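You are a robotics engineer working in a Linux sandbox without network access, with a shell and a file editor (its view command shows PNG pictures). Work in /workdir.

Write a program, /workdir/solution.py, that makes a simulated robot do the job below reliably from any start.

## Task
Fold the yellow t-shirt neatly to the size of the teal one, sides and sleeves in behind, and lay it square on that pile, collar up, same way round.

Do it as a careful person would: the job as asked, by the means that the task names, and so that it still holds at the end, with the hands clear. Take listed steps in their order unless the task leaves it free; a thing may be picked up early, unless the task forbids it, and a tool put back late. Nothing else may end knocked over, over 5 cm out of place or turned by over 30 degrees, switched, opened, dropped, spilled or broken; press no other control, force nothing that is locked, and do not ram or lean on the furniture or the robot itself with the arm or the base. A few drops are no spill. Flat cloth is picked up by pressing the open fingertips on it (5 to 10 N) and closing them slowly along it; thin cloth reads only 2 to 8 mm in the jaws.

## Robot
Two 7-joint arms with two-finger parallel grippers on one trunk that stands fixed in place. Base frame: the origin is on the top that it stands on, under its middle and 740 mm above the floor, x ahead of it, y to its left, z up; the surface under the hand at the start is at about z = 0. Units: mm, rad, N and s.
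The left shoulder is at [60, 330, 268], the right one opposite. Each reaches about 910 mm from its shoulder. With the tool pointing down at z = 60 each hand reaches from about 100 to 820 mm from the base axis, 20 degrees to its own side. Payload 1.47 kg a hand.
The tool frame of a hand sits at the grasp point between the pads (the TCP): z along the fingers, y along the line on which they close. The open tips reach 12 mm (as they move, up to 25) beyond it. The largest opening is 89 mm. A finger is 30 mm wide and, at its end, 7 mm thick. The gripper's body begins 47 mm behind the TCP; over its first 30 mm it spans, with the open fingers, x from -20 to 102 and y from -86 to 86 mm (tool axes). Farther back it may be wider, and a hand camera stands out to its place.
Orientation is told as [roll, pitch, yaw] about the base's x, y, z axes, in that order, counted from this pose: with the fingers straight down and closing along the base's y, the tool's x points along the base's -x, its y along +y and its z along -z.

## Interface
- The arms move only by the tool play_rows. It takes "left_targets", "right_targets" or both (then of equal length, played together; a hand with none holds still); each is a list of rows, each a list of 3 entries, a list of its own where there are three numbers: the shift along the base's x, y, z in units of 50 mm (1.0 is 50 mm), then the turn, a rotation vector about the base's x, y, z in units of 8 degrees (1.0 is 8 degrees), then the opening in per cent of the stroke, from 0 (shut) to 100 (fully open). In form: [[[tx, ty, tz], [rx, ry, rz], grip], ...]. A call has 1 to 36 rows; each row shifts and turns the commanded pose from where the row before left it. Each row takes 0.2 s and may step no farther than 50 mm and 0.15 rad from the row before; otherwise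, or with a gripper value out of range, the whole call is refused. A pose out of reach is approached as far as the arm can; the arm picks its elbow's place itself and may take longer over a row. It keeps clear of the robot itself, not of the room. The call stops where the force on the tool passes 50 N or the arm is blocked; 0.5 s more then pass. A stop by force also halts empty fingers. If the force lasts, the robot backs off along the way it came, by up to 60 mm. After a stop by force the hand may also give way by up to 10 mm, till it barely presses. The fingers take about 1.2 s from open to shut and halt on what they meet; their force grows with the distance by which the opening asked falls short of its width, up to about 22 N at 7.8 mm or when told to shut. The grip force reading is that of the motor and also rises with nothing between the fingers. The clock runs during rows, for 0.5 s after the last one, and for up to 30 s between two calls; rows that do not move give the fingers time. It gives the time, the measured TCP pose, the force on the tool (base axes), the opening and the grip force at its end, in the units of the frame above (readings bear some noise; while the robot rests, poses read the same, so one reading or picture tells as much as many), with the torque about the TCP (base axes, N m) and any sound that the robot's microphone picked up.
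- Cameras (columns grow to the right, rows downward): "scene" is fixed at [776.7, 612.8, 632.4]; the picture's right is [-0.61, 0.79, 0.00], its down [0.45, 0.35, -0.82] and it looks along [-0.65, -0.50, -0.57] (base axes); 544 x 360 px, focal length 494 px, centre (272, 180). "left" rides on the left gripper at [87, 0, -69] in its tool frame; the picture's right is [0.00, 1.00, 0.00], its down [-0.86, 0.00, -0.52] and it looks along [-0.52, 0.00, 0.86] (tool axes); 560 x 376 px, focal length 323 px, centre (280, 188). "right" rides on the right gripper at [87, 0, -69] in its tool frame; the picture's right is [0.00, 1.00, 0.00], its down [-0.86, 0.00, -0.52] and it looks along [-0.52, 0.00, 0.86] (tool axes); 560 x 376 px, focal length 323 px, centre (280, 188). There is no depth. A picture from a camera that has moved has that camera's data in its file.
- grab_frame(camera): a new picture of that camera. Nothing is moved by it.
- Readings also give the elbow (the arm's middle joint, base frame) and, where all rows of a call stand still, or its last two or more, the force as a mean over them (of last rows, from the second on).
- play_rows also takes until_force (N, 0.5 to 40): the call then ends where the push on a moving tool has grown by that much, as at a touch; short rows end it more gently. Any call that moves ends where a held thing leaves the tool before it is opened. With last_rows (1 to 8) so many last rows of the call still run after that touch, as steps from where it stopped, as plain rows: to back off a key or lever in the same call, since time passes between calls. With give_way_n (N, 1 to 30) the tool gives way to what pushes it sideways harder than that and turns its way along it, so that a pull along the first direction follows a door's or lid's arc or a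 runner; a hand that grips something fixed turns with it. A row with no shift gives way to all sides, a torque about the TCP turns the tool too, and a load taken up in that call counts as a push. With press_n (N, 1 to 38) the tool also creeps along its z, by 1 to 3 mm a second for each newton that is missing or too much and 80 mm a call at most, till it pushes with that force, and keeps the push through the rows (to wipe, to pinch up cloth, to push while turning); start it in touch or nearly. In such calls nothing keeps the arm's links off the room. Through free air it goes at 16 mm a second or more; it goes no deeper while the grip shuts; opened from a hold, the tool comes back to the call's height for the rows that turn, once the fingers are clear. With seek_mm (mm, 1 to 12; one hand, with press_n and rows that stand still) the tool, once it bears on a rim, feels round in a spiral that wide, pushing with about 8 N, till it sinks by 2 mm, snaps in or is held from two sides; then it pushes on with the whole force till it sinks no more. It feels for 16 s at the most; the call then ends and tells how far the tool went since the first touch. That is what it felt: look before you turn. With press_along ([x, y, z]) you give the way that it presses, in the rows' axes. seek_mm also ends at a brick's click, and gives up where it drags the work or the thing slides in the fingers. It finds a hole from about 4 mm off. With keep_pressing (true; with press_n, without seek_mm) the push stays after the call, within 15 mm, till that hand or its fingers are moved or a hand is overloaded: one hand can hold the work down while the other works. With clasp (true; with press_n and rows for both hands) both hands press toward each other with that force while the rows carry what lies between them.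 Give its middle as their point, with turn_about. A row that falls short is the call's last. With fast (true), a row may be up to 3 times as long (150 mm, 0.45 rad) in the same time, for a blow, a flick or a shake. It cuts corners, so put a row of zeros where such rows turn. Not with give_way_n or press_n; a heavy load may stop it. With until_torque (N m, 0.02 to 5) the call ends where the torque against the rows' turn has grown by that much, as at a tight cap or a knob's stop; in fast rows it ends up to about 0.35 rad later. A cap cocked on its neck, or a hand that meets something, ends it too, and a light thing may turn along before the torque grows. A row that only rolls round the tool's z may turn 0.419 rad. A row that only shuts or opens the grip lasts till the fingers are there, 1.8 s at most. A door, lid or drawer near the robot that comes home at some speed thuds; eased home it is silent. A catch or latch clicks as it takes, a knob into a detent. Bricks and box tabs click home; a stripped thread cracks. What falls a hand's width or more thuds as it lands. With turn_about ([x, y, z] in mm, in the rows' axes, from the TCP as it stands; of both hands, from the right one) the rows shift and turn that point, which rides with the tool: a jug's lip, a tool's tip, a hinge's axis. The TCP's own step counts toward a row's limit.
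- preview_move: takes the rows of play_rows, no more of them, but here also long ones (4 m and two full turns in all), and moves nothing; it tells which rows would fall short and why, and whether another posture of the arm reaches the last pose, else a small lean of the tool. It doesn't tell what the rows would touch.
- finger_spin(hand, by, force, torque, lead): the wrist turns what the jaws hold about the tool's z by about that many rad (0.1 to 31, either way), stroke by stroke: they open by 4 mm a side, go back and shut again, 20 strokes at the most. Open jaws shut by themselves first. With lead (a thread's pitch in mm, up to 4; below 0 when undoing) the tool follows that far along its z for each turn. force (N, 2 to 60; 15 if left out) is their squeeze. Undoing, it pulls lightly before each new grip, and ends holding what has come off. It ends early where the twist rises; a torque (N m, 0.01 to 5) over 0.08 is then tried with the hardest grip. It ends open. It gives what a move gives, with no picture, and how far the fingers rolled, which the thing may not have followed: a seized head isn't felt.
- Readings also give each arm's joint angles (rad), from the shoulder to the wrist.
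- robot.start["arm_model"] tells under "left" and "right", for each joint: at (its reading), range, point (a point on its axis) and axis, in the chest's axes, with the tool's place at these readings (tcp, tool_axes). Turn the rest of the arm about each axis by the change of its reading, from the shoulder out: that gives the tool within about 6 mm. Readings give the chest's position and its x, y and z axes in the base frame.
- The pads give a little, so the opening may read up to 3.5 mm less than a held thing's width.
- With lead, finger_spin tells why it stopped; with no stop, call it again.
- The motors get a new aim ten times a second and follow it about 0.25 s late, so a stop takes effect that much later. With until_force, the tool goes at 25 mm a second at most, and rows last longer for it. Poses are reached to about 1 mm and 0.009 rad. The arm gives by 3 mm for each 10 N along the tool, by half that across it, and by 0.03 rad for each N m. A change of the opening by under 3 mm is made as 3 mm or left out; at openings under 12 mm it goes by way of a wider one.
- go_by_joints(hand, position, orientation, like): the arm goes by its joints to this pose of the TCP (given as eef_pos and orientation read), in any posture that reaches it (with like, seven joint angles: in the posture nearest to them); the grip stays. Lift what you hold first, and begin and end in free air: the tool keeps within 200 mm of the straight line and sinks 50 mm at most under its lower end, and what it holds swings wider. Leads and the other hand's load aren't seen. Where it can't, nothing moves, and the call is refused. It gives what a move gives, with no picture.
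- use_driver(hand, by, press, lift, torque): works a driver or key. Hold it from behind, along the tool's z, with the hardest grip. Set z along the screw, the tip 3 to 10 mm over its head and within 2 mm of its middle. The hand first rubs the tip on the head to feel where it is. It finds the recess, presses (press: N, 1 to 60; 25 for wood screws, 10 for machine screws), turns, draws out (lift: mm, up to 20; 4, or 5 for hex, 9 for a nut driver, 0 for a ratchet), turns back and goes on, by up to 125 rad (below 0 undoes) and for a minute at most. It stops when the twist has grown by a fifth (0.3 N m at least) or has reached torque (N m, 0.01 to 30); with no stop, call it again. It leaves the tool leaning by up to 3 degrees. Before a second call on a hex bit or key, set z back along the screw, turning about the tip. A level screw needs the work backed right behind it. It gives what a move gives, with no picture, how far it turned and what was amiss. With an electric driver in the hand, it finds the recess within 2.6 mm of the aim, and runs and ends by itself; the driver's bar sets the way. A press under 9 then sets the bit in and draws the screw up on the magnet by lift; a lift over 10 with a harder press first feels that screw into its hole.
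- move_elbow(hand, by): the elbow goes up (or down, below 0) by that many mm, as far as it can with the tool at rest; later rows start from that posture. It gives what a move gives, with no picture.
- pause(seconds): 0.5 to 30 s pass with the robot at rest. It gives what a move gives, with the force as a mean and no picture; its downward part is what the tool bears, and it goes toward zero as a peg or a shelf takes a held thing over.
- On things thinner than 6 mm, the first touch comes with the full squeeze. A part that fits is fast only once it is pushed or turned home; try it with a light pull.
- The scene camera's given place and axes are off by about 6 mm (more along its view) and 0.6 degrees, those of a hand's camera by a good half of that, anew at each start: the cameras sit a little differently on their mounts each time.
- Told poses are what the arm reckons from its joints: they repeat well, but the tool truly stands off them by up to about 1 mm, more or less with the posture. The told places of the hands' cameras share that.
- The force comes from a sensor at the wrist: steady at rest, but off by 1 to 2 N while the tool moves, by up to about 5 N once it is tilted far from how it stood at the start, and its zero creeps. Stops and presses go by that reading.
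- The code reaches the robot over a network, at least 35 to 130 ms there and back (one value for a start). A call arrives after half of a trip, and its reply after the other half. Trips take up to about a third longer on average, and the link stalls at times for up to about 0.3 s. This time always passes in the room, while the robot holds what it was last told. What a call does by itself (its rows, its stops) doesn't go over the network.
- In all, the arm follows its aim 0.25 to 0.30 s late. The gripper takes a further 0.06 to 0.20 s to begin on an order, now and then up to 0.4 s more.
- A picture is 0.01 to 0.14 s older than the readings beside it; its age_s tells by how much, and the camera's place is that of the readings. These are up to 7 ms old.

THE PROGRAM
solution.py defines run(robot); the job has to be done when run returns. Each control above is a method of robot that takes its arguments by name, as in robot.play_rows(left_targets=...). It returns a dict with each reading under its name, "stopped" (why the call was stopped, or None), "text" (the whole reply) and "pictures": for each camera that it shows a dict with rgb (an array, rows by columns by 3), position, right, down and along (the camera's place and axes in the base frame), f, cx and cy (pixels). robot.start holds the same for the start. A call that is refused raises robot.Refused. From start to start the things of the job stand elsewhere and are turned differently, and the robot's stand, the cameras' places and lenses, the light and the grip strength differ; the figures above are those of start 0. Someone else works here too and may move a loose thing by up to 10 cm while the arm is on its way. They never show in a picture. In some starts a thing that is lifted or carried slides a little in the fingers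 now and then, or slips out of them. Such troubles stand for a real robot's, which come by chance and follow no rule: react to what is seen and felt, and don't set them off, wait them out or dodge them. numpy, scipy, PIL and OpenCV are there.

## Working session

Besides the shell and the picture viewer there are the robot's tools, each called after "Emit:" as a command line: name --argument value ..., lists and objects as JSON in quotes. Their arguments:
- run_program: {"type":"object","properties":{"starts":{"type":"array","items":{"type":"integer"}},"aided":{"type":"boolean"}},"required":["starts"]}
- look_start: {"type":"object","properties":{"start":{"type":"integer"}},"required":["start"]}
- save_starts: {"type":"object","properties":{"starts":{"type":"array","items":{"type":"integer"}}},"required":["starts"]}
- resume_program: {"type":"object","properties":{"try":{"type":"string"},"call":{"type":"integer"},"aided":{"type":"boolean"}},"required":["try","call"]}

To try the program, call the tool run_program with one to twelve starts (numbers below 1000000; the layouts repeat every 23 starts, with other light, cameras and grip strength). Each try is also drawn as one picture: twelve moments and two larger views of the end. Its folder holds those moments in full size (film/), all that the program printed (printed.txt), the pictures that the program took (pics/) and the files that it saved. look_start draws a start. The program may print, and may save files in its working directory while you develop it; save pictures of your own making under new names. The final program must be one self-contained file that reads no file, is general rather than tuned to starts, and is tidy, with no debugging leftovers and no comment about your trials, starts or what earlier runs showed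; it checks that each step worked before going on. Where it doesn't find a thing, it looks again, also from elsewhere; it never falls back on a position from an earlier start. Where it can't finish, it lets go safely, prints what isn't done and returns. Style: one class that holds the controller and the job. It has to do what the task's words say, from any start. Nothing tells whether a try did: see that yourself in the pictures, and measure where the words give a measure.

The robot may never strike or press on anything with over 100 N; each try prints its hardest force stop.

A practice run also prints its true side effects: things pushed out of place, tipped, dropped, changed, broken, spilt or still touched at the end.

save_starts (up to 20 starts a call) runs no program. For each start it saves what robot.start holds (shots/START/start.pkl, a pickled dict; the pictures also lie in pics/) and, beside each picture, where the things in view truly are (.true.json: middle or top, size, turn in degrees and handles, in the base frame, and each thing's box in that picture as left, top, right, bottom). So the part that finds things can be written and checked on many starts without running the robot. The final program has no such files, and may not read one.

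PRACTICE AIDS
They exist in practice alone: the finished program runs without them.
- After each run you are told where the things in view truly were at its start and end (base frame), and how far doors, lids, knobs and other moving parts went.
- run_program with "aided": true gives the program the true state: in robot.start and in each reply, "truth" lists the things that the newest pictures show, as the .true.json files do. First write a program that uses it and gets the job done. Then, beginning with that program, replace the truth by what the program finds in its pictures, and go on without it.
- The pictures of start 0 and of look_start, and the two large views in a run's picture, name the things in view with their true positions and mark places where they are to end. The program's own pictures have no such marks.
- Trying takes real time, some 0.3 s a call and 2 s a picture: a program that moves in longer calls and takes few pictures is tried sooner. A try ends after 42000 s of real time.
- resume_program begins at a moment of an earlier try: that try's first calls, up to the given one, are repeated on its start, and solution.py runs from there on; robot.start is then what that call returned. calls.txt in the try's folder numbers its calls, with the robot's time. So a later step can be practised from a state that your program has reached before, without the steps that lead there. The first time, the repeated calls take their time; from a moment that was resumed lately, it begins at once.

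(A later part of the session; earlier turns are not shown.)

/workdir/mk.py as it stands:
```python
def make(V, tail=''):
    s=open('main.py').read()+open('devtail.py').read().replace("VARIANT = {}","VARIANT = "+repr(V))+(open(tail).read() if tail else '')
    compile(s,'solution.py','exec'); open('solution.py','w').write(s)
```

```bash
cd /workdir && wc -l main.py devtail.py t012.py mk.py sim/mock.py && sed -n 1,420p main.py
```

```text
  1289 main.py
   137 devtail.py
    77 t012.py
     3 mk.py
   314 sim/mock.py
  1820 total
"""Spread the yellow t-shirt, fold it to the size of the teal one and lay it on that pile.

Places and directions on the table are complex numbers, x + iy in mm.  Places on the shirt are
u + iv: u across from its middle, v down from its collar.  A Frame maps the one to the other.
"""
import contextlib
import itertools
from collections import namedtuple

import cv2
import numpy as np
from scipy.ndimage import distance_transform_edt
from scipy.spatial import cKDTree
from scipy.spatial.transform import Rotation

HANDS = ("left", "right")
OTHER = {"left": "right", "right": "left"}
SIDE = {"left": 1, "right": -1}
DOWN = np.diag([-1.0, 1.0, -1.0])
STROKE = 89.0
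TIP = 24.0
FINGER = 7.0
HOVER = 75.0
PILE_TOP = 42.0
PILE_RIM = 10 + 14j

CELL = 2.0
CORNER = -200 - 900j
GRID = CORNER + CELL * (np.arange(640)[:, None] + 1j * np.arange(1000))

COLLAR, SHOULDER, SLEEVE, CUFF, ARMPIT, HEM = 49 + 0j, 140 + 44j, 248 + 112j, 204 + 196j, 160 + 186j, 158 + 437j
HALF = np.array([10j, COLLAR, 55 + 12j, SHOULDER, SLEEVE, CUFF, ARMPIT, HEM])
PATTERN = np.r_[HALF, -HALF[:0:-1].conj()]

# One half of the table area that the shirt brushes over when it is laid down behind two hands.
DIAGONAL_DRAPE = np.array([250 + 20j, 170 - 310j])
SLEEVE_DRAPE = np.array([240 + 20j, 240 - 60j, 170 - 90j, 170 - 330j])
SIDE_DRAPE = np.array([190 + 20j, 220 - 300j, 170 - 400j])
HEM_DRAPE = np.array([160 + 20j, 160 - 225j, 215 - 225j, 225 - 360j, 130 - 422j])

Pose = namedtuple("Pose", "at height yaw lean gap", defaults=(None, None, None, None, None))
Grasp = namedtuple("Grasp", "edge out depth gap")
Plan = namedtuple("Plan", "grasps level flight carry")
Lay = namedtuple("Lay", "cost grasps frame side span drape")
View = namedtuple("View", "seen cloth ink teal rim")


class Hitch(Exception):
    """A step did not work out."""


class Frame(namedtuple("Frame", "origin turn")):
    def world(self, w):
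        return self.origin + self.turn * w

    def local(self, z):
        return (z - self.origin) / self.turn

    def pick(self, index):
        return Frame(self.origin[index], self.turn[index])

    def advanced(self, shift, angle):
        """This frame after a steady motion, given in its own axes."""
        return Frame(self.world(shift * np.exp(0.5j * angle) * np.sinc(angle / 2 / np.pi)), self.turn * np.exp(1j * angle))

    def motion_to(self, goal):
        angle = np.angle(goal.turn / self.turn)
        return self.local(goal.origin) * np.exp(-0.5j * angle) / np.sinc(angle / 2 / np.pi), angle


def unit(z):
    return z / np.maximum(np.abs(z), 1e-9)


def along(z, direction):
    return (z * np.conj(direction)).real


def across(z, direction):
    return (z * np.conj(direction)).imag


def flank(w, side):
    return side * np.real(w) + 1j * np.imag(w)


def xy(z):
    return np.stack([np.real(z), np.imag(z)], -1)


def nearest(angle, to, period=2 * np.pi):
    return to + (angle - to + period / 2) % period - period / 2


def short(margin, wanted=0.0):
    return np.maximum(wanted - margin, 0.0)


def pinch_cost(margin):
    return short(margin, 12) + 0.1 * short(margin, 70)


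def best_few(cost, frames, count):
    """Indices of the cheapest frames that differ clearly from one another."""
    cost, found = cost.copy(), []
    for _ in range(count):
        found.append(cost.argmin())
        cost[np.abs(frames.origin - frames.origin[found[-1]]) + 150 * np.abs(frames.turn - frames.turn[found[-1]]) < 80] = np.inf
    return found


def off_segment(z, a, b):
    return np.abs(a + (b - a) * np.clip(((z - a) / (b - a + 1e-9)).real, 0, 1) - z)


def trace(polygon, step):
    """Evenly spaced points round a closed polygon."""
    loop = np.r_[polygon, polygon[:1]]
    length = np.r_[0, np.cumsum(np.abs(np.diff(loop)))]
    return np.interp(np.arange(0, length[-1] - step / 2, step), length, loop)


def cells(z):
    k = (np.asarray(z) - CORNER) / CELL
    return (np.rint(k.real).astype(int).clip(0, GRID.shape[0] - 1),
            np.rint(k.imag).astype(int).clip(0, GRID.shape[1] - 1))


def paint(polygon):
    rows, columns = cells(polygon)
    return cv2.fillPoly(np.zeros(GRID.shape, np.uint8), [np.c_[columns, rows].astype(np.int32)], 1) > 0


def morph(mask, operation, size):
    disc = cv2.getStructuringElement(cv2.MORPH_ELLIPSE, (int(size / CELL) | 1,) * 2)
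    return cv2.morphologyEx(mask.astype(np.uint8), operation, disc) > 0


def outline(mask):
    """The anticlockwise rim of the largest patch in a map, or None."""
    contours = cv2.findContours(mask.astype(np.uint8), cv2.RETR_EXTERNAL, cv2.CHAIN_APPROX_NONE)[0]
    contour = max(contours, key=cv2.contourArea, default=None)
    if contour is None or cv2.contourArea(contour) * CELL ** 2 < 900:
        return None
    rim = GRID[contour[:, 0, 1], contour[:, 0, 0]]
    rim = (np.roll(rim, 1) + rim + np.roll(rim, -1)) / 3
    return trace(rim if across(np.roll(rim, -1), rim).sum() > 0 else rim[::-1], 4.0)


def corners(rim, reach=7, least=0.6):
    """Place, outward direction and sharpness of the convex corners of a rim."""
    ahead, behind = unit(np.roll(rim, -reach) - rim), unit(rim - np.roll(rim, reach))
    bend = np.angle(ahead * behind.conj())
    peak = np.max([np.roll(bend, k) for k in range(-reach, reach + 1)], axis=0)
    return [(rim[k], unit(behind[k] - ahead[k]), bend[k]) for k in np.nonzero((bend == peak) & (bend > least))[0]]


def register(rim, shape, frame, limits=(30, 20, 14, 10, 8, 8)):
    """Move a frame so that the polygon lies on the rim; gives the frame and the rim points that agree."""
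    points = trace(shape, 4.0)
    tangents, tree = unit(np.roll(points, -1) - np.roll(points, 1)), cKDTree(xy(points))
    heading = unit(np.roll(rim, -3) - np.roll(rim, 3))
    for limit in limits:
        w = frame.local(rim)
        distance, k = tree.query(xy(w))
        agree = (distance < limit) & (along(heading / frame.turn, tangents[k]) > 0.9)
        if agree.sum() < 10:
            break
        w, k = w[agree], k[agree]
        middle, normal = w.mean(), 1j * tangents[k]
        system = np.c_[normal.real, normal.imag, along(1j * (w - middle), normal) / 100]
        step = np.linalg.solve(system.T @ system + np.eye(3), system.T @ along(w - points[k], normal))
        twist = np.exp(1j * step[2] / 100)
        frame = Frame(frame.world(middle * (1 - twist) + step[0] + 1j * step[1]), frame.turn * twist)
    return frame, agree


class ShirtFolder:
    PRESS = 7.0
    SIDE_GRASP = (20.0, 34.0)
    HEM_GRASP = (24.0, 40.0)
    PACKET_GRASP = (45.0, 65.0)
    PACKET_WIPE = 0.0
    CORNER_GRASP = (34.0, 50.0)
    TOGETHER = True
    WIPE = 1.0
    ROLL = 0.0
    ARC = 0.33
    ALLOW = 3.0
    TWO_HALF = True
    HALF_END = 1
    HALF_ALLOW = 6.0
    HALF_ARC = 0.3
    HALF_WIPE = 1.0
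    LEAN = 0.0
    TILT = 0.0
    SWEEP = 1.0
    INSET = 24.0
    SWING = 0.9
    GYRATION = 125.0
    SLIDE_PRESS = 8.0
    PACKET_TRUST = 5.0
    END = -1
    PEEL = 110.0
    OVERSHOOT = 0.0
    DRAG = 5.0
    DROP = 22.0
    MISFIT = 45.0
    STEPS = 30

    def __init__(self, robot):
        self.robot = robot
        self.state = robot.start
        self.base = {h: complex(*robot.start["arm_model"][h]["point"][0][:2]) for h in HANDS}
        self.gap = {h: STROKE for h in HANDS}
        self.holding = set()
        self.edges = []
        self.pile = None
        self.home = None
        self.stacked = False
        self.seat = None
        self.size = None
        self.view = None
        self.spot = None
        self.ends = []
        self.draws = 0
        self.lays = 0
        self.restarts = 0
        self.frame = None
        self.folds = []

    # ------------------------------------------------------------------ moving

    def bearing(self, hand, at):
        return np.angle(at - self.base[hand])

    def tool(self, hand):
        """Measured place and rotation of the tool frame."""
        turn = Rotation.from_euler("xyz", self.state[hand + "_orientation"]).as_matrix() @ DOWN
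        return np.array(self.state[hand + "_eef_pos"], float), turn

    def pose(self, hand):
        """Measured pose: the fingertips' place, the side the camera is on and the way the fingers lean."""
        place, turn = self.tool(hand)
        tip = place + TIP * turn[:, 2]
        at = complex(*tip[:2])
        lean = unit(complex(*turn[:2, 2])) * np.arccos(np.clip(-turn[2, 2], -1, 1))
        upright = Rotation.from_rotvec([-lean.imag, lean.real, 0]).apply(turn[:, 0])
        wound = self.bearing(hand, at) + SIDE[hand] * self.state[hand + "_joint angles"][6]
        return Pose(at, tip[2], nearest(np.arctan2(upright[1], upright[0]), wound), lean, self.gap[hand])

    @staticmethod
    def tool_at(pose):
        turn = Rotation.from_rotvec([pose.lean.imag, -pose.lean.real, 0]) * Rotation.from_euler("z", pose.yaw + np.pi)
        turn = turn.as_matrix() @ DOWN
        return np.r_[xy(pose.at), pose.height] - TIP * turn[:, 2], turn

    def stretch_lean(self, hand, at, height):
        """The least outward lean of the fingers with which the arm reaches a place."""
        lean = np.radians(np.arange(0, 71))
        out = abs(at - self.base[hand]) - 271 * np.sin(lean) - 76 * np.cos(lean)
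        up = height - 268 + 271 * np.cos(lean) - 76 * np.sin(lean)
        return lean[np.argmin(np.maximum(np.hypot(out, up), 615))] * unit(at - self.base[hand])

    def complete(self, hand, path):
        """Fill what the poses of a path leave open from the pose before; the lean comes from the reach."""
        poses = [self.pose(hand)]
        for pose in path:
            lean = pose.lean
            pose = Pose(*(old if new is None else new for new, old in zip(pose, poses[-1])))
            if lean is None:
                pose = pose._replace(lean=self.stretch_lean(hand, pose.at, pose.height))
            poses.append(pose)
        return poses

    def rows(self, paths, step, turn, dwell=0):
        """Rows for play_rows that take the hands along paths of equally many poses."""
        poses = {h: self.complete(h, path) for h, path in paths.items()}
        rows = {h: [] for h in paths}
        last = {h: self.tool(h) for h in paths}
        for k in range(len(next(iter(paths.values())))):
            legs = {h: (poses[h][k], poses[h][k + 1]) for h in paths}
            count = int(max(max(np.hypot(abs(b.at - a.at), b.height - a.height) / step,
                                (abs(b.yaw - a.yaw) + abs(b.lean - a.lean)) / turn) for a, b in legs.values())) + 1
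            for (h, (a, b)), share in itertools.product(legs.items(), np.arange(1, count + 1) / count):
                place, rotation = self.tool_at(Pose(*(p + (q - p) * share for p, q in zip(a, b))))
                spin = Rotation.from_matrix(rotation @ last[h][1].T).as_rotvec(degrees=True)
                rows[h].append([((place - last[h][0]) / 50).tolist(), (spin / 8).tolist(), float(b.gap / STROKE * 100)])
                last[h] = place, rotation
        return {h: r + [[[0, 0, 0], [0, 0, 0], r[-1][2]]] * dwell for h, r in rows.items()}

    def play(self, rows, **options):
        for k in range(0, len(next(iter(rows.values()))), 36):
            part = {h: r[k:k + 36] for h, r in rows.items()}
            self.state = self.robot.play_rows(**{h + "_targets": r for h, r in part.items()}, **options)
            self.gap.update({h: r[-1][2] * STROKE / 100 for h, r in part.items()})
            if self.state["stopped"]:
                if "until_force" in options:
                    return
                raise Hitch(self.state["stopped"])

    def move(self, paths, step=45.0, dwell=0, **options):
        """Follow the paths; checks that the hands arrived and still hold what they held."""
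        goals = {h: self.complete(h, path)[-1] for h, path in paths.items()}
        self.play(self.rows(paths, step, 0.135, dwell), **options)
        for hand in self.holding:
            if self.gap[hand] == 0 and self.state[hand + "_gripper_width"] < 0.7:
                raise Hitch(f"the cloth slipped from the {hand} hand")
        for hand, goal in goals.items():
            if not options and abs(self.pose(hand).at - goal.at) > 30:
                raise Hitch(f"the {hand} hand fell short")

    def feasible(self, paths):
        rows = self.rows(paths, 400.0, 1.0)
        try:
            reply = self.robot.preview_move(**{h + "_targets": r[:36] for h, r in rows.items()})
        except self.robot.Refused:
            return True
        return "fall short" not in reply["text"]

    def swing(self, hand, start, end, heights):
        """Poses at the given heights on the way from one place to another, round the arm's base and the mast."""
        base, poses = self.base[hand], []
        for k, height in enumerate(heights):
            share = (k + 1) / (len(heights) + 1)
            radius = np.interp(share, (0, 1), (abs(start - base), abs(end - base)))
            angle = np.interp(share, (0, 1), (self.bearing(hand, start), self.bearing(hand, end)))
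            at = base + max(radius, 250) * np.exp(1j * angle)
            poses.append(Pose(max(at.real, min(170, 340 - 1.2 * abs(at.imag))) + 1j * at.imag, height))
        return poses

    def flight(self, hand, goal):
        """Poses that take a hand to a goal, well above the table."""
        now, goal = self.pose(hand), self.complete(hand, [goal])[-1]
        path, shares = [Pose(height=max(now.height, HOVER + 25), lean=now.lean)], np.array([1, 2]) / 3
        heights = np.maximum(now.height + (goal.height - now.height) * shares, HOVER + 45)
        for share, pose in zip(shares, self.swing(hand, now.at, goal.at, heights)):
            lean = max(now.lean + (goal.lean - now.lean) * share, self.stretch_lean(hand, *pose[:2]), key=abs)
            path.append(pose._replace(yaw=now.yaw + (goal.yaw - now.yaw) * share, lean=lean, gap=goal.gap))
        return path + [goal]

    def rest(self, hand):
        angle = SIDE[hand] * np.radians(50)
        return Pose(self.base[hand] + 310 * np.exp(1j * angle), 300.0, angle, 0j, STROKE)

    def approach(self, goals, then=None):
        """Flight paths to the goals if they, and the paths to follow, can be run; an idle hand makes way."""
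        paths = {h: self.flight(h, goal) + (then[h] if then else []) for h, goal in goals.items()}
        idle = [h for h in HANDS if h not in goals and h not in self.holding]
        for hand in idle:
            paths[hand] = self.flight(hand, self.rest(hand)) + [Pose()] * (len(paths[OTHER[hand]]) - 4)
        return {h: path[:4] for h, path in paths.items()} if self.feasible(paths) else None

    def fly(self, goals):
        paths = self.approach(goals)
        if paths is None and not self.holding:
            self.park()
            paths = self.approach(goals)
        if paths is None:
            raise Hitch("no clear way for the arms")
        self.move(paths)

    def park(self):
        """Take both hands out of the way and the elbows up."""
        for hands in (HANDS, HANDS[:1], HANDS[1:], HANDS[:1]):
            paths = {h: self.flight(h, self.rest(h)) for h in hands if abs(self.pose(h).at - self.rest(h).at) > 20}
            if paths and self.feasible(paths):
                self.move(paths)
        for hand in HANDS:
            with contextlib.suppress(self.robot.Refused):
                self.state = self.robot.move_elbow(hand=hand, by=300)

    # ------------------------------------------------------------------ seeing

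    def picture(self, hand, level=0.0):
        """Maps of one camera's colours on the plane at a height, and of where they are valid."""
        shot = self.robot.grab_frame(camera=hand)["pictures"][hand]
        rgb = np.asarray(shot["rgb"], np.float32)
        rays = np.dstack([GRID.real, GRID.imag, np.full(GRID.shape, level)]) - shot["position"]
        depth = np.maximum(rays @ shot["along"], 1.0)
        columns = (shot["cx"] - 0.5 + shot["f"] * (rays @ shot["right"]) / depth).astype(np.float32)
        rows = (shot["cy"] - 0.5 + shot["f"] * (rays @ shot["down"]) / depth).astype(np.float32)
        free = np.ones(rgb.shape[:2], np.float32)
        if self.gap[hand] < STROKE - 5:
            free[212:] = 0
        finger = np.array([[0, 376], [30, 340], [100, 232], [160, 232], [182, 310], [155, 376]])
        cv2.fillPoly(free, [finger, finger * [-1, 1] + [rgb.shape[1], 0]], 0)
        return cv2.remap(rgb, columns, rows, cv2.INTER_LINEAR) + 4, cv2.remap(free, columns, rows, cv2.INTER_LINEAR) > 0.99

    def interpret(self, pictures):
        """Sort the colours of pictures into yellow cloth, its print and the teal shirt."""
        votes, count = np.zeros((3,) + GRID.shape), 0
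        for rgb, valid in pictures:
            red, green, blue = np.log(cv2.GaussianBlur(rgb, (0, 0), 0.7)).transpose(2, 0, 1)
            warmth, yellowness = red - green, green - blue - 0.7 * (red - green)
            wood = valid & (warmth > 0.05) & (yellowness < 0.55)
            level = np.clip(np.median(yellowness[wood]), 0.15, 0.4) if wood.any() else 0.28
            lit = np.maximum(red, green) > np.log(45)
            yellow = (yellowness > level + 0.33) & (warmth > 0.03) & (red > np.log(28))
            ink = lit & (((warmth > 0.62) & (yellowness < 0.3)) | (green - blue < 0.24))
            votes += np.stack([yellow, ink, (warmth < -0.3) & (green > np.log(30))]) * valid
            count = count + valid
        yellow, ink, teal = votes > 0.49 * np.maximum(count, 1)
        yellow = morph(yellow & (self.on_table(GRID) > -12), cv2.MORPH_OPEN, 6)
        ink &= morph(yellow, cv2.MORPH_CLOSE, 64)
        rim = outline(morph(yellow | ink, cv2.MORPH_CLOSE, 10))
        cloth = np.zeros(GRID.shape, bool) if rim is None else paint(rim)
        return View(count > 0, cloth, ink & cloth, teal & ~cloth, rim)

    def lookout(self, hand, at, height, back=40.0):
        """A pose, so far back towards the arm's base, from which the camera sees a place above the fingers."""
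        base, out = self.base[hand], unit(at - self.base[hand])
        spot = base + np.clip(abs(at - base) - back, 260, 640) * out
        spot = max(spot.real, min(200, 400 - 1.2 * abs(spot.imag))) + 1j * spot.imag
        sight = at - spot - 42 * out
        lean = np.radians(22) * out + unit(sight) * np.arctan2(abs(sight), height + 120)
        lean += out * short(along(lean, out), abs(self.stretch_lean(hand, spot, height)))
        return Pose(spot, height, self.bearing(hand, at), lean, STROKE)

    def nearer_hand(self, at):
```

```bash
cd /workdir && sed -n 420,860p main.py
```

```text
    def nearer_hand(self, at):
        return min(HANDS, key=lambda h: abs(abs(at - self.base[h]) - 400))

    def look(self, at, level=3.0, height=500.0):
        """Map the shirt round a place, from further poses for as long as part of it is out of sight."""
        hand, pictures = self.nearer_hand(at), []
        for attempt in range(4):
            self.fly({hand: self.lookout(hand, at, height)})
            pictures.append(self.picture(hand, level))
            view = self.view = self.interpret(pictures)
            if view.rim is None:
                break
            hidden = morph(view.cloth, cv2.MORPH_DILATE, 16) & ~view.seen
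            if not hidden.any():
                break
            at = GRID[hidden].mean() + 70j * unit(at - self.base[hand]) * (attempt - 1) * (attempt > 0)
        return view

    def survey(self):
        """Look over the whole table for its edges, the pile and the shirt."""
        pictures, views = [], []
        for spot, lean in ((340 + 200j, 31), (310 + 560j, 35), (570 + 200j, 40)):
            spots = {"left": spot, "right": spot.conjugate()}
            self.fly({h: Pose(at, 480.0, self.bearing(h, at), np.radians(lean) * unit(at - self.base[h]), STROKE)
                      for h, at in spots.items()})
            pictures += [self.picture(h) for h in HANDS]
        self.edges = []
        self.find_edges(pictures, [self.interpret([p]) for p in pictures])
        view = self.interpret(pictures)
        teal = outline(view.teal & (self.on_table(GRID) > 0))
        if teal is None or view.rim is None:
            raise Hitch("the shirt or the pile is not to be seen")
        self.find_pile(teal.mean())
        self.spot = view.rim.mean()

    def find_edges(self, pictures, views):
        """The table's edges are the long straight lines where the brightness falls away from the robot."""
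        places, falls = [], []
        for (rgb, valid), view in zip(pictures, views):
            light = cv2.GaussianBlur(cv2.medianBlur(np.log(rgb[::2, ::2, 0]), 5), (0, 0), 1)
            fall = -(np.gradient(light, axis=0) + 1j * np.gradient(light, axis=1))
            bare = morph(valid, cv2.MORPH_ERODE, 36) & ~morph(view.cloth | view.teal, cv2.MORPH_DILATE, 70)
            keep = bare[::2, ::2] & (np.abs(fall) > 0.02)
            places.append(GRID[::2, ::2][keep])
            falls.append(unit(fall[keep]) * np.minimum(np.abs(fall[keep]) / 0.05, 1))
        places, falls = np.concatenate(places), np.concatenate(falls)

        def strongest(normal):
            distance, vote = along(places, normal), along(falls, normal)
            keep = (np.abs(vote) > 0.96 * np.abs(falls)) & (distance > 250) & (self.on_table(places) > -20)
            votes = np.convolve(np.bincount((distance[keep] / 4).astype(int), vote[keep], 400), np.ones(3), "same")
            return votes.max(), normal, 4.0 * votes.argmax() + 2

        _, normal, distance = max((strongest(np.exp(1j * a)) for a in np.radians(np.arange(-120, 121))), key=lambda e: e[0])
        self.edges.append((normal, distance))
        for side in (1j, -1j, -1):
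            votes, side_normal, side_distance = strongest(normal * side)
            if votes > 150:
                self.edges.append((side_normal, side_distance))

    def top_shirt(self, at):
        """Frame, size and outline of the top shirt of the pile, or None; its middle is at 0, its collar towards -v."""
        hand = self.nearer_hand(at)
        for back in (40, 100, -20):
            self.fly({hand: self.lookout(hand, at, 330.0, back)})
            view = self.interpret([self.picture(hand, PILE_TOP + (12 if self.stacked else -4))])
            plain = view.cloth & ~view.ink if self.stacked else view.teal & (self.on_table(GRID) > -20)
            rim = outline(morph(plain, cv2.MORPH_CLOSE, 12))
            if rim is None:
                continue
            hull = cv2.convexHull(xy(rim).astype(np.float32))
            top, at = paint(hull[:, 0] @ [1, 1j]), rim.mean()
            printed = GRID[morph(top, cv2.MORPH_ERODE, 24) & ~plain & ~(view.cloth & ~view.ink)]
            middle, size, angle = cv2.minAreaRect(hull)
            if (morph(top, cv2.MORPH_DILATE, 12) & ~view.seen).any() or min(size) < 150 or not len(printed):
                continue
            middle, turn = complex(*middle), np.exp(1j * np.radians(angle))
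            quarter = max(range(4), key=lambda k: ((printed.mean() - middle) / (turn * 1j ** k)).imag)
            return Frame(middle, turn * 1j ** quarter), complex(*(size[::-1] if quarter % 2 else size)), view
        return None

    def find_pile(self, at):
        found = self.top_shirt(at)
        if found is None and self.pile is None:
            raise Hitch("the pile cannot be measured")
        if found and self.stacked:
            self.pile = found[0].advanced(*self.seat)
        elif found:
            self.pile, self.size = found[0], found[1] + PILE_RIM

    def recognise(self, ends):
        """Score and frame of the best fit of the pattern: to all the cloth, or to what lies behind the ends let go last."""
        view = self.view
        if ends:
            line = unit(ends[1] - ends[0])
            line *= np.sign(across(GRID[view.cloth].mean() - ends[0], line))
        inner = GRID[paint(500 + PATTERN)][::37] - 500
        inner = inner[np.abs(inner.real) < 150]
        rim = view.rim[self.on_table(view.rim) > 6]
        best = (-np.inf, None)
        for (place, out, _), (corner, bisector, _) in itertools.product(corners(view.rim), corners(trace(PATTERN, 4.0), least=1.1)):
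            frame, agree = register(rim, PATTERN, Frame(place - out / bisector * corner, out / bisector))
            spots = frame.world(inner)
            missing = (self.on_table(spots) > 6) & ~view.cloth[cells(spots)]
            score = agree.sum() - missing.sum()
            if ends:
                score = max(score, agree[across(rim - ends[0], line) > 25].sum() - missing[across(spots - ends[0], line) > 50].sum())
            if 4.0 * score > best[0]:
                best = (4.0 * score, frame)
        return best

    # ------------------------------------------------------------------ room and reach

    def on_table(self, z):
        return np.min([distance - along(z, normal) for normal, distance in self.edges] or [np.abs(z) * 0 + 999], axis=0)

    def off_pile(self, z):
        w = self.pile.local(z)
        x, y = np.abs(w.real) - self.size.real / 2, np.abs(w.imag) - self.size.imag / 2
        return np.hypot(np.maximum(x, 0), np.maximum(y, 0)) + np.minimum(np.maximum(x, y), 0) - 8

    def off_feet(self, z):
        return np.min([np.abs(z - 10) - 55] + [np.abs(z - base) - 65 for base in self.base.values()], axis=0)

    def clear(self, z):
        return np.minimum(self.off_pile(z), self.off_feet(z))

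    def brushing(self, frame, half):
        """How far cloth would reach into the pile if it covered a symmetric polygon."""
        rim = trace(np.r_[half, -half[::-1].conj()], 50.0)
        return short(np.min([self.off_pile(frame.world(w)) for w in np.r_[rim, (rim[::4] + rim.mean()) / 2]], axis=0), 10)

    def reach(self, hand, z, far=740.0):
        radius = np.abs(z - self.base[hand])
        return np.min([radius - 205, far - radius, np.abs(z) - 130, np.abs(z - self.base[OTHER[hand]]) - 230,
                       np.real(z) - np.minimum(110, 180 - 1.2 * SIDE[hand] * np.imag(z))], axis=0)

    def pinchable(self, hand, z):
        return np.min([self.reach(hand, z), self.on_table(z) - 22, self.clear(z) - 18], axis=0)

    def apart(self, left, right):
        """By how much the arms clear each other with their hands at these places."""
        a, b = self.base["left"], self.base["right"]
        gap = np.minimum(off_segment(left, b, right), off_segment(right, a, left))
        crossed = (across(b - a, left - a) * across(right - a, left - a) < 0) & \
                  (across(a - b, right - b) * across(left - b, right - b) < 0)
        return np.where(crossed, -gap, gap) - 125

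    def by_both(self, left, right):
        return np.min([self.pinchable("left", left), self.pinchable("right", right), self.apart(left, right)], axis=0)

    def by_either(self, *places):
        return np.max([np.min([self.pinchable(h, z) for z in places], axis=0) for h in HANDS], axis=0)

    def by_pair(self, *stages):
        """Margin of the better way to give two hands the pairs of places, one pair after the other."""
        return np.maximum(np.min([self.by_both(a, b) for a, b in stages], axis=0),
                          np.min([self.by_both(b, a) for a, b in stages], axis=0))

    @staticmethod
    def placements(step=15, side=450):
        x, y, angle = np.meshgrid(np.arange(60, 750, step), np.arange(-side, side + 1, step), np.radians(np.arange(0, 360, 10)))
        return Frame((x + 1j * y).ravel(), np.exp(1j * angle.ravel()))

    # ------------------------------------------------------------------ handling cloth

    def yaws(self, hand, path, closings, slack):
        """Yaws along a path that close the jaws along the given lines, or within slack of them, the best first."""
        bearings = np.array([self.bearing(hand, pose.at) for pose in path])
        chain = [np.angle(1j * closings[0])]
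        for closing in closings[1:]:
            chain.append(nearest(np.angle(1j * closing), chain[-1], np.pi))
        twists = sorted((np.array(chain) + k * np.pi - bearings for k in range(-2, 3)), key=lambda t: np.abs(t).max())
        limit = 3.0 - min(slack, 1) / 2
        return [bearings + np.r_[t[0], np.clip(t[1:], -limit, limit)] for t in twists if abs(t[0]) < 3.0 and np.abs(t).max() < 3.0 + slack]

    @staticmethod
    def hands_clear(left, right):
        """Whether the grippers and their cameras keep off each other in two poses."""
        parts, radii = np.array([0, 80, 40j, -40j]), np.array([52, 30, 26, 26])
        a, b = (pose.at + np.exp(1j * pose.yaw) * parts for pose in (left, right))
        return (np.abs(a[:, None] - b) > radii[:, None] + radii + 8).all()

    @staticmethod
    def jaw(grasp):
        """Where the fingers meet when they have pinched up the cloth."""
        return grasp.edge - grasp.out * (grasp.depth - FINGER)

    def plan_take(self, grasps, carry, closings, level=0.0, slack=0.0, tilt=0.0):
        """The flight to some grasps and the carry that is to follow, with yaws that the arms can run, or None."""
        paths = {h: [Pose(g.edge + g.out * (g.gap / 2 + FINGER / 2 - g.depth), level, lean=-g.out * tilt if tilt else None, gap=g.gap)] + carry.get(h, [])
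                 for h, g in grasps.items()}
        for hand, grasp in grasps.items():
            tips = paths[hand][0].at + grasp.out * ((grasp.gap / 2 + FINGER) * np.array([[1], [-1]]) + [15j, -15j])
            if not level and self.off_pile(tips).min() < 2:
                return None
        for choice in itertools.product(*(self.yaws(h, paths[h], [g.out] + closings.get(h, []), slack) for h, g in grasps.items())):
            turned = {h: [p._replace(yaw=y) for p, y in zip(paths[h], yaws)] for h, yaws in zip(grasps, choice)}
            if len(grasps) == 2 and not all(self.hands_clear(*poses) for poses in zip(*turned.values())):
                continue
            flight = self.approach({h: path[0]._replace(height=level + HOVER) for h, path in turned.items()}, turned)
            if flight:
                return Plan(grasps, level, flight, {h: [p._replace(gap=0.0) for p in path[1:]] for h, path in turned.items()})
        return None

    def take(self, plan, thickness, trust):
        """Fly to the grasps, correct them from close by as far as that can be trusted, and pinch; gives the corrections."""
        grasps, level, flight, _ = plan
        self.move(flight)
        errors = {h: self.sight(h, grasps[h].edge, level + thickness / 2) for h in grasps}
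        errors = {h: unit(error) * min(abs(error), trust) for h, error in errors.items()}
        self.move({h: [flight[h][-1]._replace(at=flight[h][-1].at + errors[h], height=level + thickness + rest) for rest in (25, 12, 4, 0)]
                   for h in grasps})
        self.pinch(grasps)
        return errors

    def sight(self, hand, spot, level):
        """From close by, how far the edge of the cloth lies from where the map has it."""
        close = self.interpret([self.picture(hand, level)])
        row, column = cells(spot)
        maps = [np.pad((2 * view.cloth - 1.0) * view.seen, size)[row:row + 2 * size + 1, column:column + 2 * size + 1]
                for view, size in ((close, 38), (self.view, 25))]
        match = cv2.matchTemplate(*(m.astype(np.float32) for m in maps), cv2.TM_CCORR)
        area = cv2.matchTemplate(*(np.abs(m).astype(np.float32) for m in maps), cv2.TM_CCORR)
        shifts = CELL * (np.arange(-13, 14)[:, None] + 1j * np.arange(-13, 14))
        match = match / np.maximum(area, 500) - 0.002 * np.abs(shifts)
        if match.max() < 0.55:
            raise Hitch("the shirt is not where it was")
        return shifts.flat[match.argmax()]

    def press(self, hands, force):
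        """Lower the fingertips until they bear on what is under them."""
        for _ in range(6):
            self.play({h: [[[0, 0, 0], [0, 0, 0], float(self.gap[h] / STROKE * 100)]] * 4 for h in hands}, press_n=force)
            if min(self.state[h + "_contact_force"][2] for h in hands) > force / 2:
                return
        raise Hitch("the fingers found nothing to press on")

    def pinch(self, grasps):
        """Press the open tips on the table and sweep the outer finger up to the inner one."""
        self.press(grasps, self.PRESS)
        rows = {}
        for hand, grasp in grasps.items():
            sweep = grasp.gap / 2 - FINGER / 2
            shift = [*(xy(-grasp.out * sweep * self.SWEEP) / 5 / 50).tolist(), -sweep * short(along(self.pose(hand).lean, grasp.out), 0) / 5 / 50]
            rows[hand] = [[shift, [0, 0, 0], float(gap / STROKE * 100)] for gap in np.linspace(grasp.gap, 0, 6)[1:]]
            rows[hand] += [[[0, 0, 0], [0, 0, 0], 0]] * 2
        self.play(rows, press_n=self.PRESS)
        self.holding |= set(grasps)
        if min(self.state[h + "_gripper_width"] for h in grasps) < 0.7:
            raise Hitch("the fingers caught no cloth")

    def release(self, tabs):
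        """Open the jaws and stroke each pinched-up tab flat, the way and length given."""
        self.holding -= set(tabs)
        poses = {h: self.pose(h) for h in tabs}
        self.move({h: [Pose(lean=p.lean, gap=30.0)] for h, p in poses.items()}, dwell=1)
        self.move({h: [Pose(p.at + tabs[h], p.height + 3, lean=p.lean), Pose(height=p.height + HOVER, lean=p.lean)]
                   for h, p in poses.items()}, step=30.0)

    def let_go(self):
        """Lay down whatever still hangs from a hand, open the jaws and raise the hands."""
        held = [h for h in self.holding if self.state[h + "_gripper_width"] > 0.7 and self.pose(h).height > 70]
        self.holding = set(held[:1])
        free = [h for h in HANDS if h not in self.holding]
        with contextlib.suppress(Hitch):
            self.move({h: [Pose(lean=self.pose(h).lean, gap=45.0)] for h in free}, dwell=2)
            for hand in held[:1]:
                self.move({OTHER[hand]: self.flight(OTHER[hand], self.rest(OTHER[hand]))})
                self.draw_out(hand)
        self.holding = set()
        with contextlib.suppress(Hitch):
            self.move({h: [Pose(lean=self.pose(h).lean, gap=45.0)] for h in HANDS}, dwell=2)
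            self.park()

    # ------------------------------------------------------------------ spreading

    def tip_grasp(self, tip):
        inner = GRID[self.view.cloth & (np.abs(GRID - tip) < 45)].mean()
        return Grasp(tip, unit(tip - inner), *self.CORNER_GRASP)

    def tips(self):
        """Grasps at the tips of the cloth, those that stand out most first."""
        middle = GRID[self.view.cloth].mean()
        found = sorted(corners(self.view.rim, least=0.4), key=lambda c: -abs(c[0] - middle) - 30 * c[2])
        return [self.tip_grasp(place) for place, _, _ in found]

    def lanes(self, hand):
        """The best few strips of table along which a hand can draw out the shirt, each as start and end."""
        lanes = self.placements()
        keep = self.pinchable(hand, lanes.world(270)) > -30
        lanes = Frame(lanes.origin[keep], lanes.turn[keep])
        start, end = lanes.world(-270), lanes.world(270)
        cost = 2 * short(self.reach(hand, start, 700), 20) + 2 * short(self.reach(hand, lanes.origin), 20)
        cost += 2 * pinch_cost(self.pinchable(hand, end)) + 0.02 * np.abs(lanes.origin - 400)
        for length in (300, 400, 500):
            tail = lanes.world(270 - length)
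            cost += pinch_cost(self.by_pair((end, tail)) if length > 450 else self.by_either(tail))
            cost += 0.5 * (short(self.on_table(tail), 110) + short(self.clear(tail), 100))
        cost += 0.5 * (short(self.on_table(start), 60) + short(self.clear(lanes.world(110)), 60))
        cost += 2 * self.brushing(Frame(end, -1j * lanes.turn), np.array([30, 95 - 300j, 95 - 560j]))
        return [(start[k], end[k]) for k in best_few(cost, lanes, 4)]

    def draw_out(self, hand, grasp=None):
        """Let the shirt hang from one hand and draw it out on the table; False if the arm cannot."""
        now = self.pose(hand)
        at = self.jaw(grasp) if grasp else now.at
        for start, end in self.lanes(hand):
            lift = at + 0.3 * (self.spot - at) if self.reach(hand, at + 0.3 * (self.spot - at)) > 0 else at
            path = [Pose(at, max(now.height * (not grasp), 200.0)), Pose(lift, 520.0)] + self.swing(hand, lift, start, (590.0, 590.0))
            path += [Pose(start, 590.0), Pose(start, 520.0), Pose(end + 0.15 * (start - end), 70.0), Pose(end, 10.0)]
            if grasp:
                closings = [grasp.out * unit((p.at - self.base[hand]) / (at - self.base[hand])) for p in path]
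                plan = self.plan_take({hand: grasp}, {hand: path}, {hand: closings}, slack=9.0)
                if plan is None:
                    continue
                self.take(plan, 20.0, 8.0)
                path = plan.carry[hand]
            else:
                twist = np.clip(now.yaw - self.bearing(hand, at), -2.5, 2.5)
                path = [p._replace(yaw=self.bearing(hand, p.at) + twist) for p in path]
                if not self.feasible({hand: path}):
                    continue
            self.move({hand: path[:5]}, dwell=2)
            self.move({hand: path[5:]})
            self.ends, self.spot = [end], end + 0.45 * (start - end)
            self.release({hand: 20 * unit(end - start)})
            return True
        return False

    def open_out(self, wanted):
        """Draw the shirt out by the first of the wanted grasps, or else of its tips, that a hand can get."""
        options = [(g, h) for g in wanted + self.tips() for h in sorted(HANDS, key=lambda h: -self.pinchable(h, g.edge))]
        options.sort(key=lambda o: short(self.pinchable(o[1], o[0].edge), -10) // 15)
        if not any(self.plan_take({hand: grasp}, {}, {}) and self.draw_out(hand, grasp) for grasp, hand in options[:12]):
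            raise Hitch("no tip of the shirt is in reach")

    def triangle_cost(self, lay):
        """How badly a shirt laid out by a hem corner and a sleeve would lie for the next grasp."""
        cost = 0
        for side in (1, -1):
            tip, end = lay.world(side * 110 - 285j), lay.world(-side * 235)
            cost += pinch_cost(self.by_pair((tip, end))) + short(self.on_table(tip), 45) + 0.5 * short(self.clear(lay.world(side * 190 - 150j)), 10)
        return cost

    def hem_cost(self, lay):
        """How badly a shirt laid out by its sleeves would lie for taking its hem."""
        a, b = lay.world(160 - 325j), lay.world(-160 - 325j)
        return 2 * pinch_cost(self.by_pair((a, b)) - 10) + sum(0.5 * short(self.clear(lay.world(w)), 10) for w in (-160j, 160 - 160j, -160 - 160j, -325j))

    def folding_cost(self, shirt):
        """How badly a flat shirt would lie for folding."""
        rim = [shirt.world(w) for w in trace(PATTERN, 60.0)]
        cost = sum(0.5 * short(self.clear(z), 8) + 0.12 * short(self.on_table(z), 8) for z in rim)
        for side in (1, -1):
            moves = [[shirt.world(flank(w, side)) for w in pair] for pair in ((SLEEVE - 10, SLEEVE - 290), (HEM - 25j, HEM - 25j - 115))]
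            cost += sum(pinch_cost(self.by_either(*move)) for move in moves)
            cost += 0.1 * np.minimum(short(self.by_pair(*zip(*moves))), 100)
        line = shirt.turn * np.sign(shirt.turn.imag + 1e-6)
        for v in (30, 230, HEM.imag - 10):
            left, right = (shirt.world(1j * v) + SIDE[h] * 74 * line for h in HANDS)
            cost += 2 * short(self.by_both(left, right), 12)
            cost += sum(200 * short(2.7 - np.abs(np.angle(SIDE[h] * line / (z - self.base[h])))) for h, z in zip(HANDS, (left, right)))
        return cost + short(self.by_either(shirt.world(235j)), 15)

    def plan_lay(self, grasps, span, drape, cost_of, sides=(1, -1)):
        """The best few ways to lay down the shirt when it hangs from two grasps.

        A lay's frame has the held ends at -span/2 and span/2 and the cloth at negative v; the left
        hand is at side * span/2.
        """
        plans, everywhere, length = [], self.placements(), -drape[-1].imag
        now = [self.jaw(grasps[h]) for h in HANDS]
        for side in sides:
            left, right = (everywhere.world(s * span / 2) for s in (side, -side))
            keep = np.nonzero(self.by_both(left, right) > -45)[0]
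            lay, left, right = Frame(everywhere.origin[keep], everywhere.turn[keep]), left[keep], right[keep]
            cost = 3 * pinch_cost(self.by_both(left, right)) + cost_of(lay) + 0.02 * np.abs(lay.world(-0.5j * length) - 400)
            cost += 3 * self.brushing(lay, drape) + 0.4 * self.brushing(lay, drape[-2:] - 60j)
            left, right = (z - 1j * lay.turn * (length + 20) for z in (left, right))
            cost += 2 * (short(self.reach("left", left, 790)) + short(self.reach("right", right, 790)))
            cost += sum(short(self.apart(*self.between(now, (left, right), share)), 50) for share in (0.35, 0.7, 1))
            cost += 4 * np.abs(np.angle((left - right) / (now[0] - now[1]))) + short(self.by_both(*now), 5)
            plans += [Lay(cost[k], grasps, Frame(lay.origin[k], lay.turn[k]), side, span, drape) for k in best_few(cost, lay, 3)]
        return sorted(plans, key=lambda plan: plan.cost)

    @staticmethod
    def between(start, end, share):
        """A pair of places part of the way from one pair to another."""
        middle = (sum(start) + (sum(end) - sum(start)) * share) / 2
        a, b = start[0] - start[1], end[0] - end[1]
        half = (np.abs(a) + (np.abs(b) - np.abs(a)) * share) / 2 * np.exp(1j * (np.angle(a) + (np.angle(b) - np.angle(a)) * share))
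        return middle + half, middle - half

    def lay_out(self, lay, spare=0.0):
        """Lift the shirt by two places, pull the spare length out of it and lay it down; False if the arms cannot."""
        _, grasps, frame, side, span, drape = lay
        way, line, length = 1j * frame.turn, side * frame.turn, -drape[-1].imag
        ends = frame.origin + line * (span - spare) / 2 * np.array([1, -1])
        for run_up in np.arange(length + 90, length - 40, -10):
            if min(self.reach(h, end - way * run_up, 780) for h, end in zip(HANDS, ends)) > 15 and \
                    (run_up < length + 20 or not self.brushing(frame, drape[-2:] + 1j * (length - run_up))):
                break
        now, paths, closings = [self.jaw(grasps[h]) for h in HANDS], {}, {}
        lifts = [(self.between(now, ends - way * run_up, share), (length + 85) * rise)
                 for share, rise in ((0, 0.3), (0.12, 0.9), (0.55, 1), (1, 1))]
        for k, hand in enumerate(HANDS):
            touch = ends[k] - way * (run_up - 10)
            paths[hand] = [Pose(pair[k], height) for pair, height in lifts]
            paths[hand] += [Pose(touch, length - 20), Pose(touch + way * (length - 90), 70.0), Pose(ends[k] - way * 25, 22.0), Pose(ends[k], 7.0)]
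            closings[hand] = [1j * (pair[0] - pair[1]) for pair, _ in lifts] + [way] * 2 + [way + SIDE[hand] * line] * 2
        plan = self.plan_take(grasps, paths, closings, slack=1.5)
        if plan is None:
            return False
        self.take(plan, 11.0, 8.0)
        paths = plan.carry
        if spare:
            self.move({h: path[:4] for h, path in paths.items()})
            self.move({h: [Pose(path[3].at + SIDE[h] * line * spare * 0.8)] for h, path in paths.items()}, until_force=2.5)
            gain = (abs(self.pose("left").at - self.pose("right").at) - (span - spare) - 8) / 2
            paths = {h: [p._replace(at=p.at + SIDE[h] * line * gain) for p in path[4:]] for h, path in paths.items()}
        self.move(paths)
        self.ends, self.spot = [self.pose(h).at for h in HANDS], frame.world(-0.5j * length)
        self.release({h: way * 30 for h in HANDS})
        return True

    def pairings(self, pair):
        """The ways to give two grasps to the two hands that look possible."""
        ways = [dict(zip(HANDS, pair[::order])) for order in (1, -1)]
        return [grasps for grasps in ways if self.by_both(*(g.edge for g in grasps.values())) > -50]

    def lay_by_tips(self, pairs, drape, cost_of):
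        """Lay the shirt out taut by whichever of some pairs of grasps suits the arms best."""
        lays = [lay for a, b in pairs for grasps in self.pairings((a, b))
                for lay in self.plan_lay(grasps, abs(a.edge - b.edge) - 30, drape, cost_of)]
        return any(self.lay_out(lay, 40.0) for lay in sorted(lays, key=lambda lay: lay.cost + 0.2 * lay.span)[:6])

    def end_grasp(self, end, out):
        """A grasp at the tip of the cloth that lies furthest out near where a hand let go."""
        near = self.view.rim[np.abs(self.view.rim - end) < 75]
        return self.tip_grasp(near[np.argmax(along(near, out))]) if len(near) else None
```

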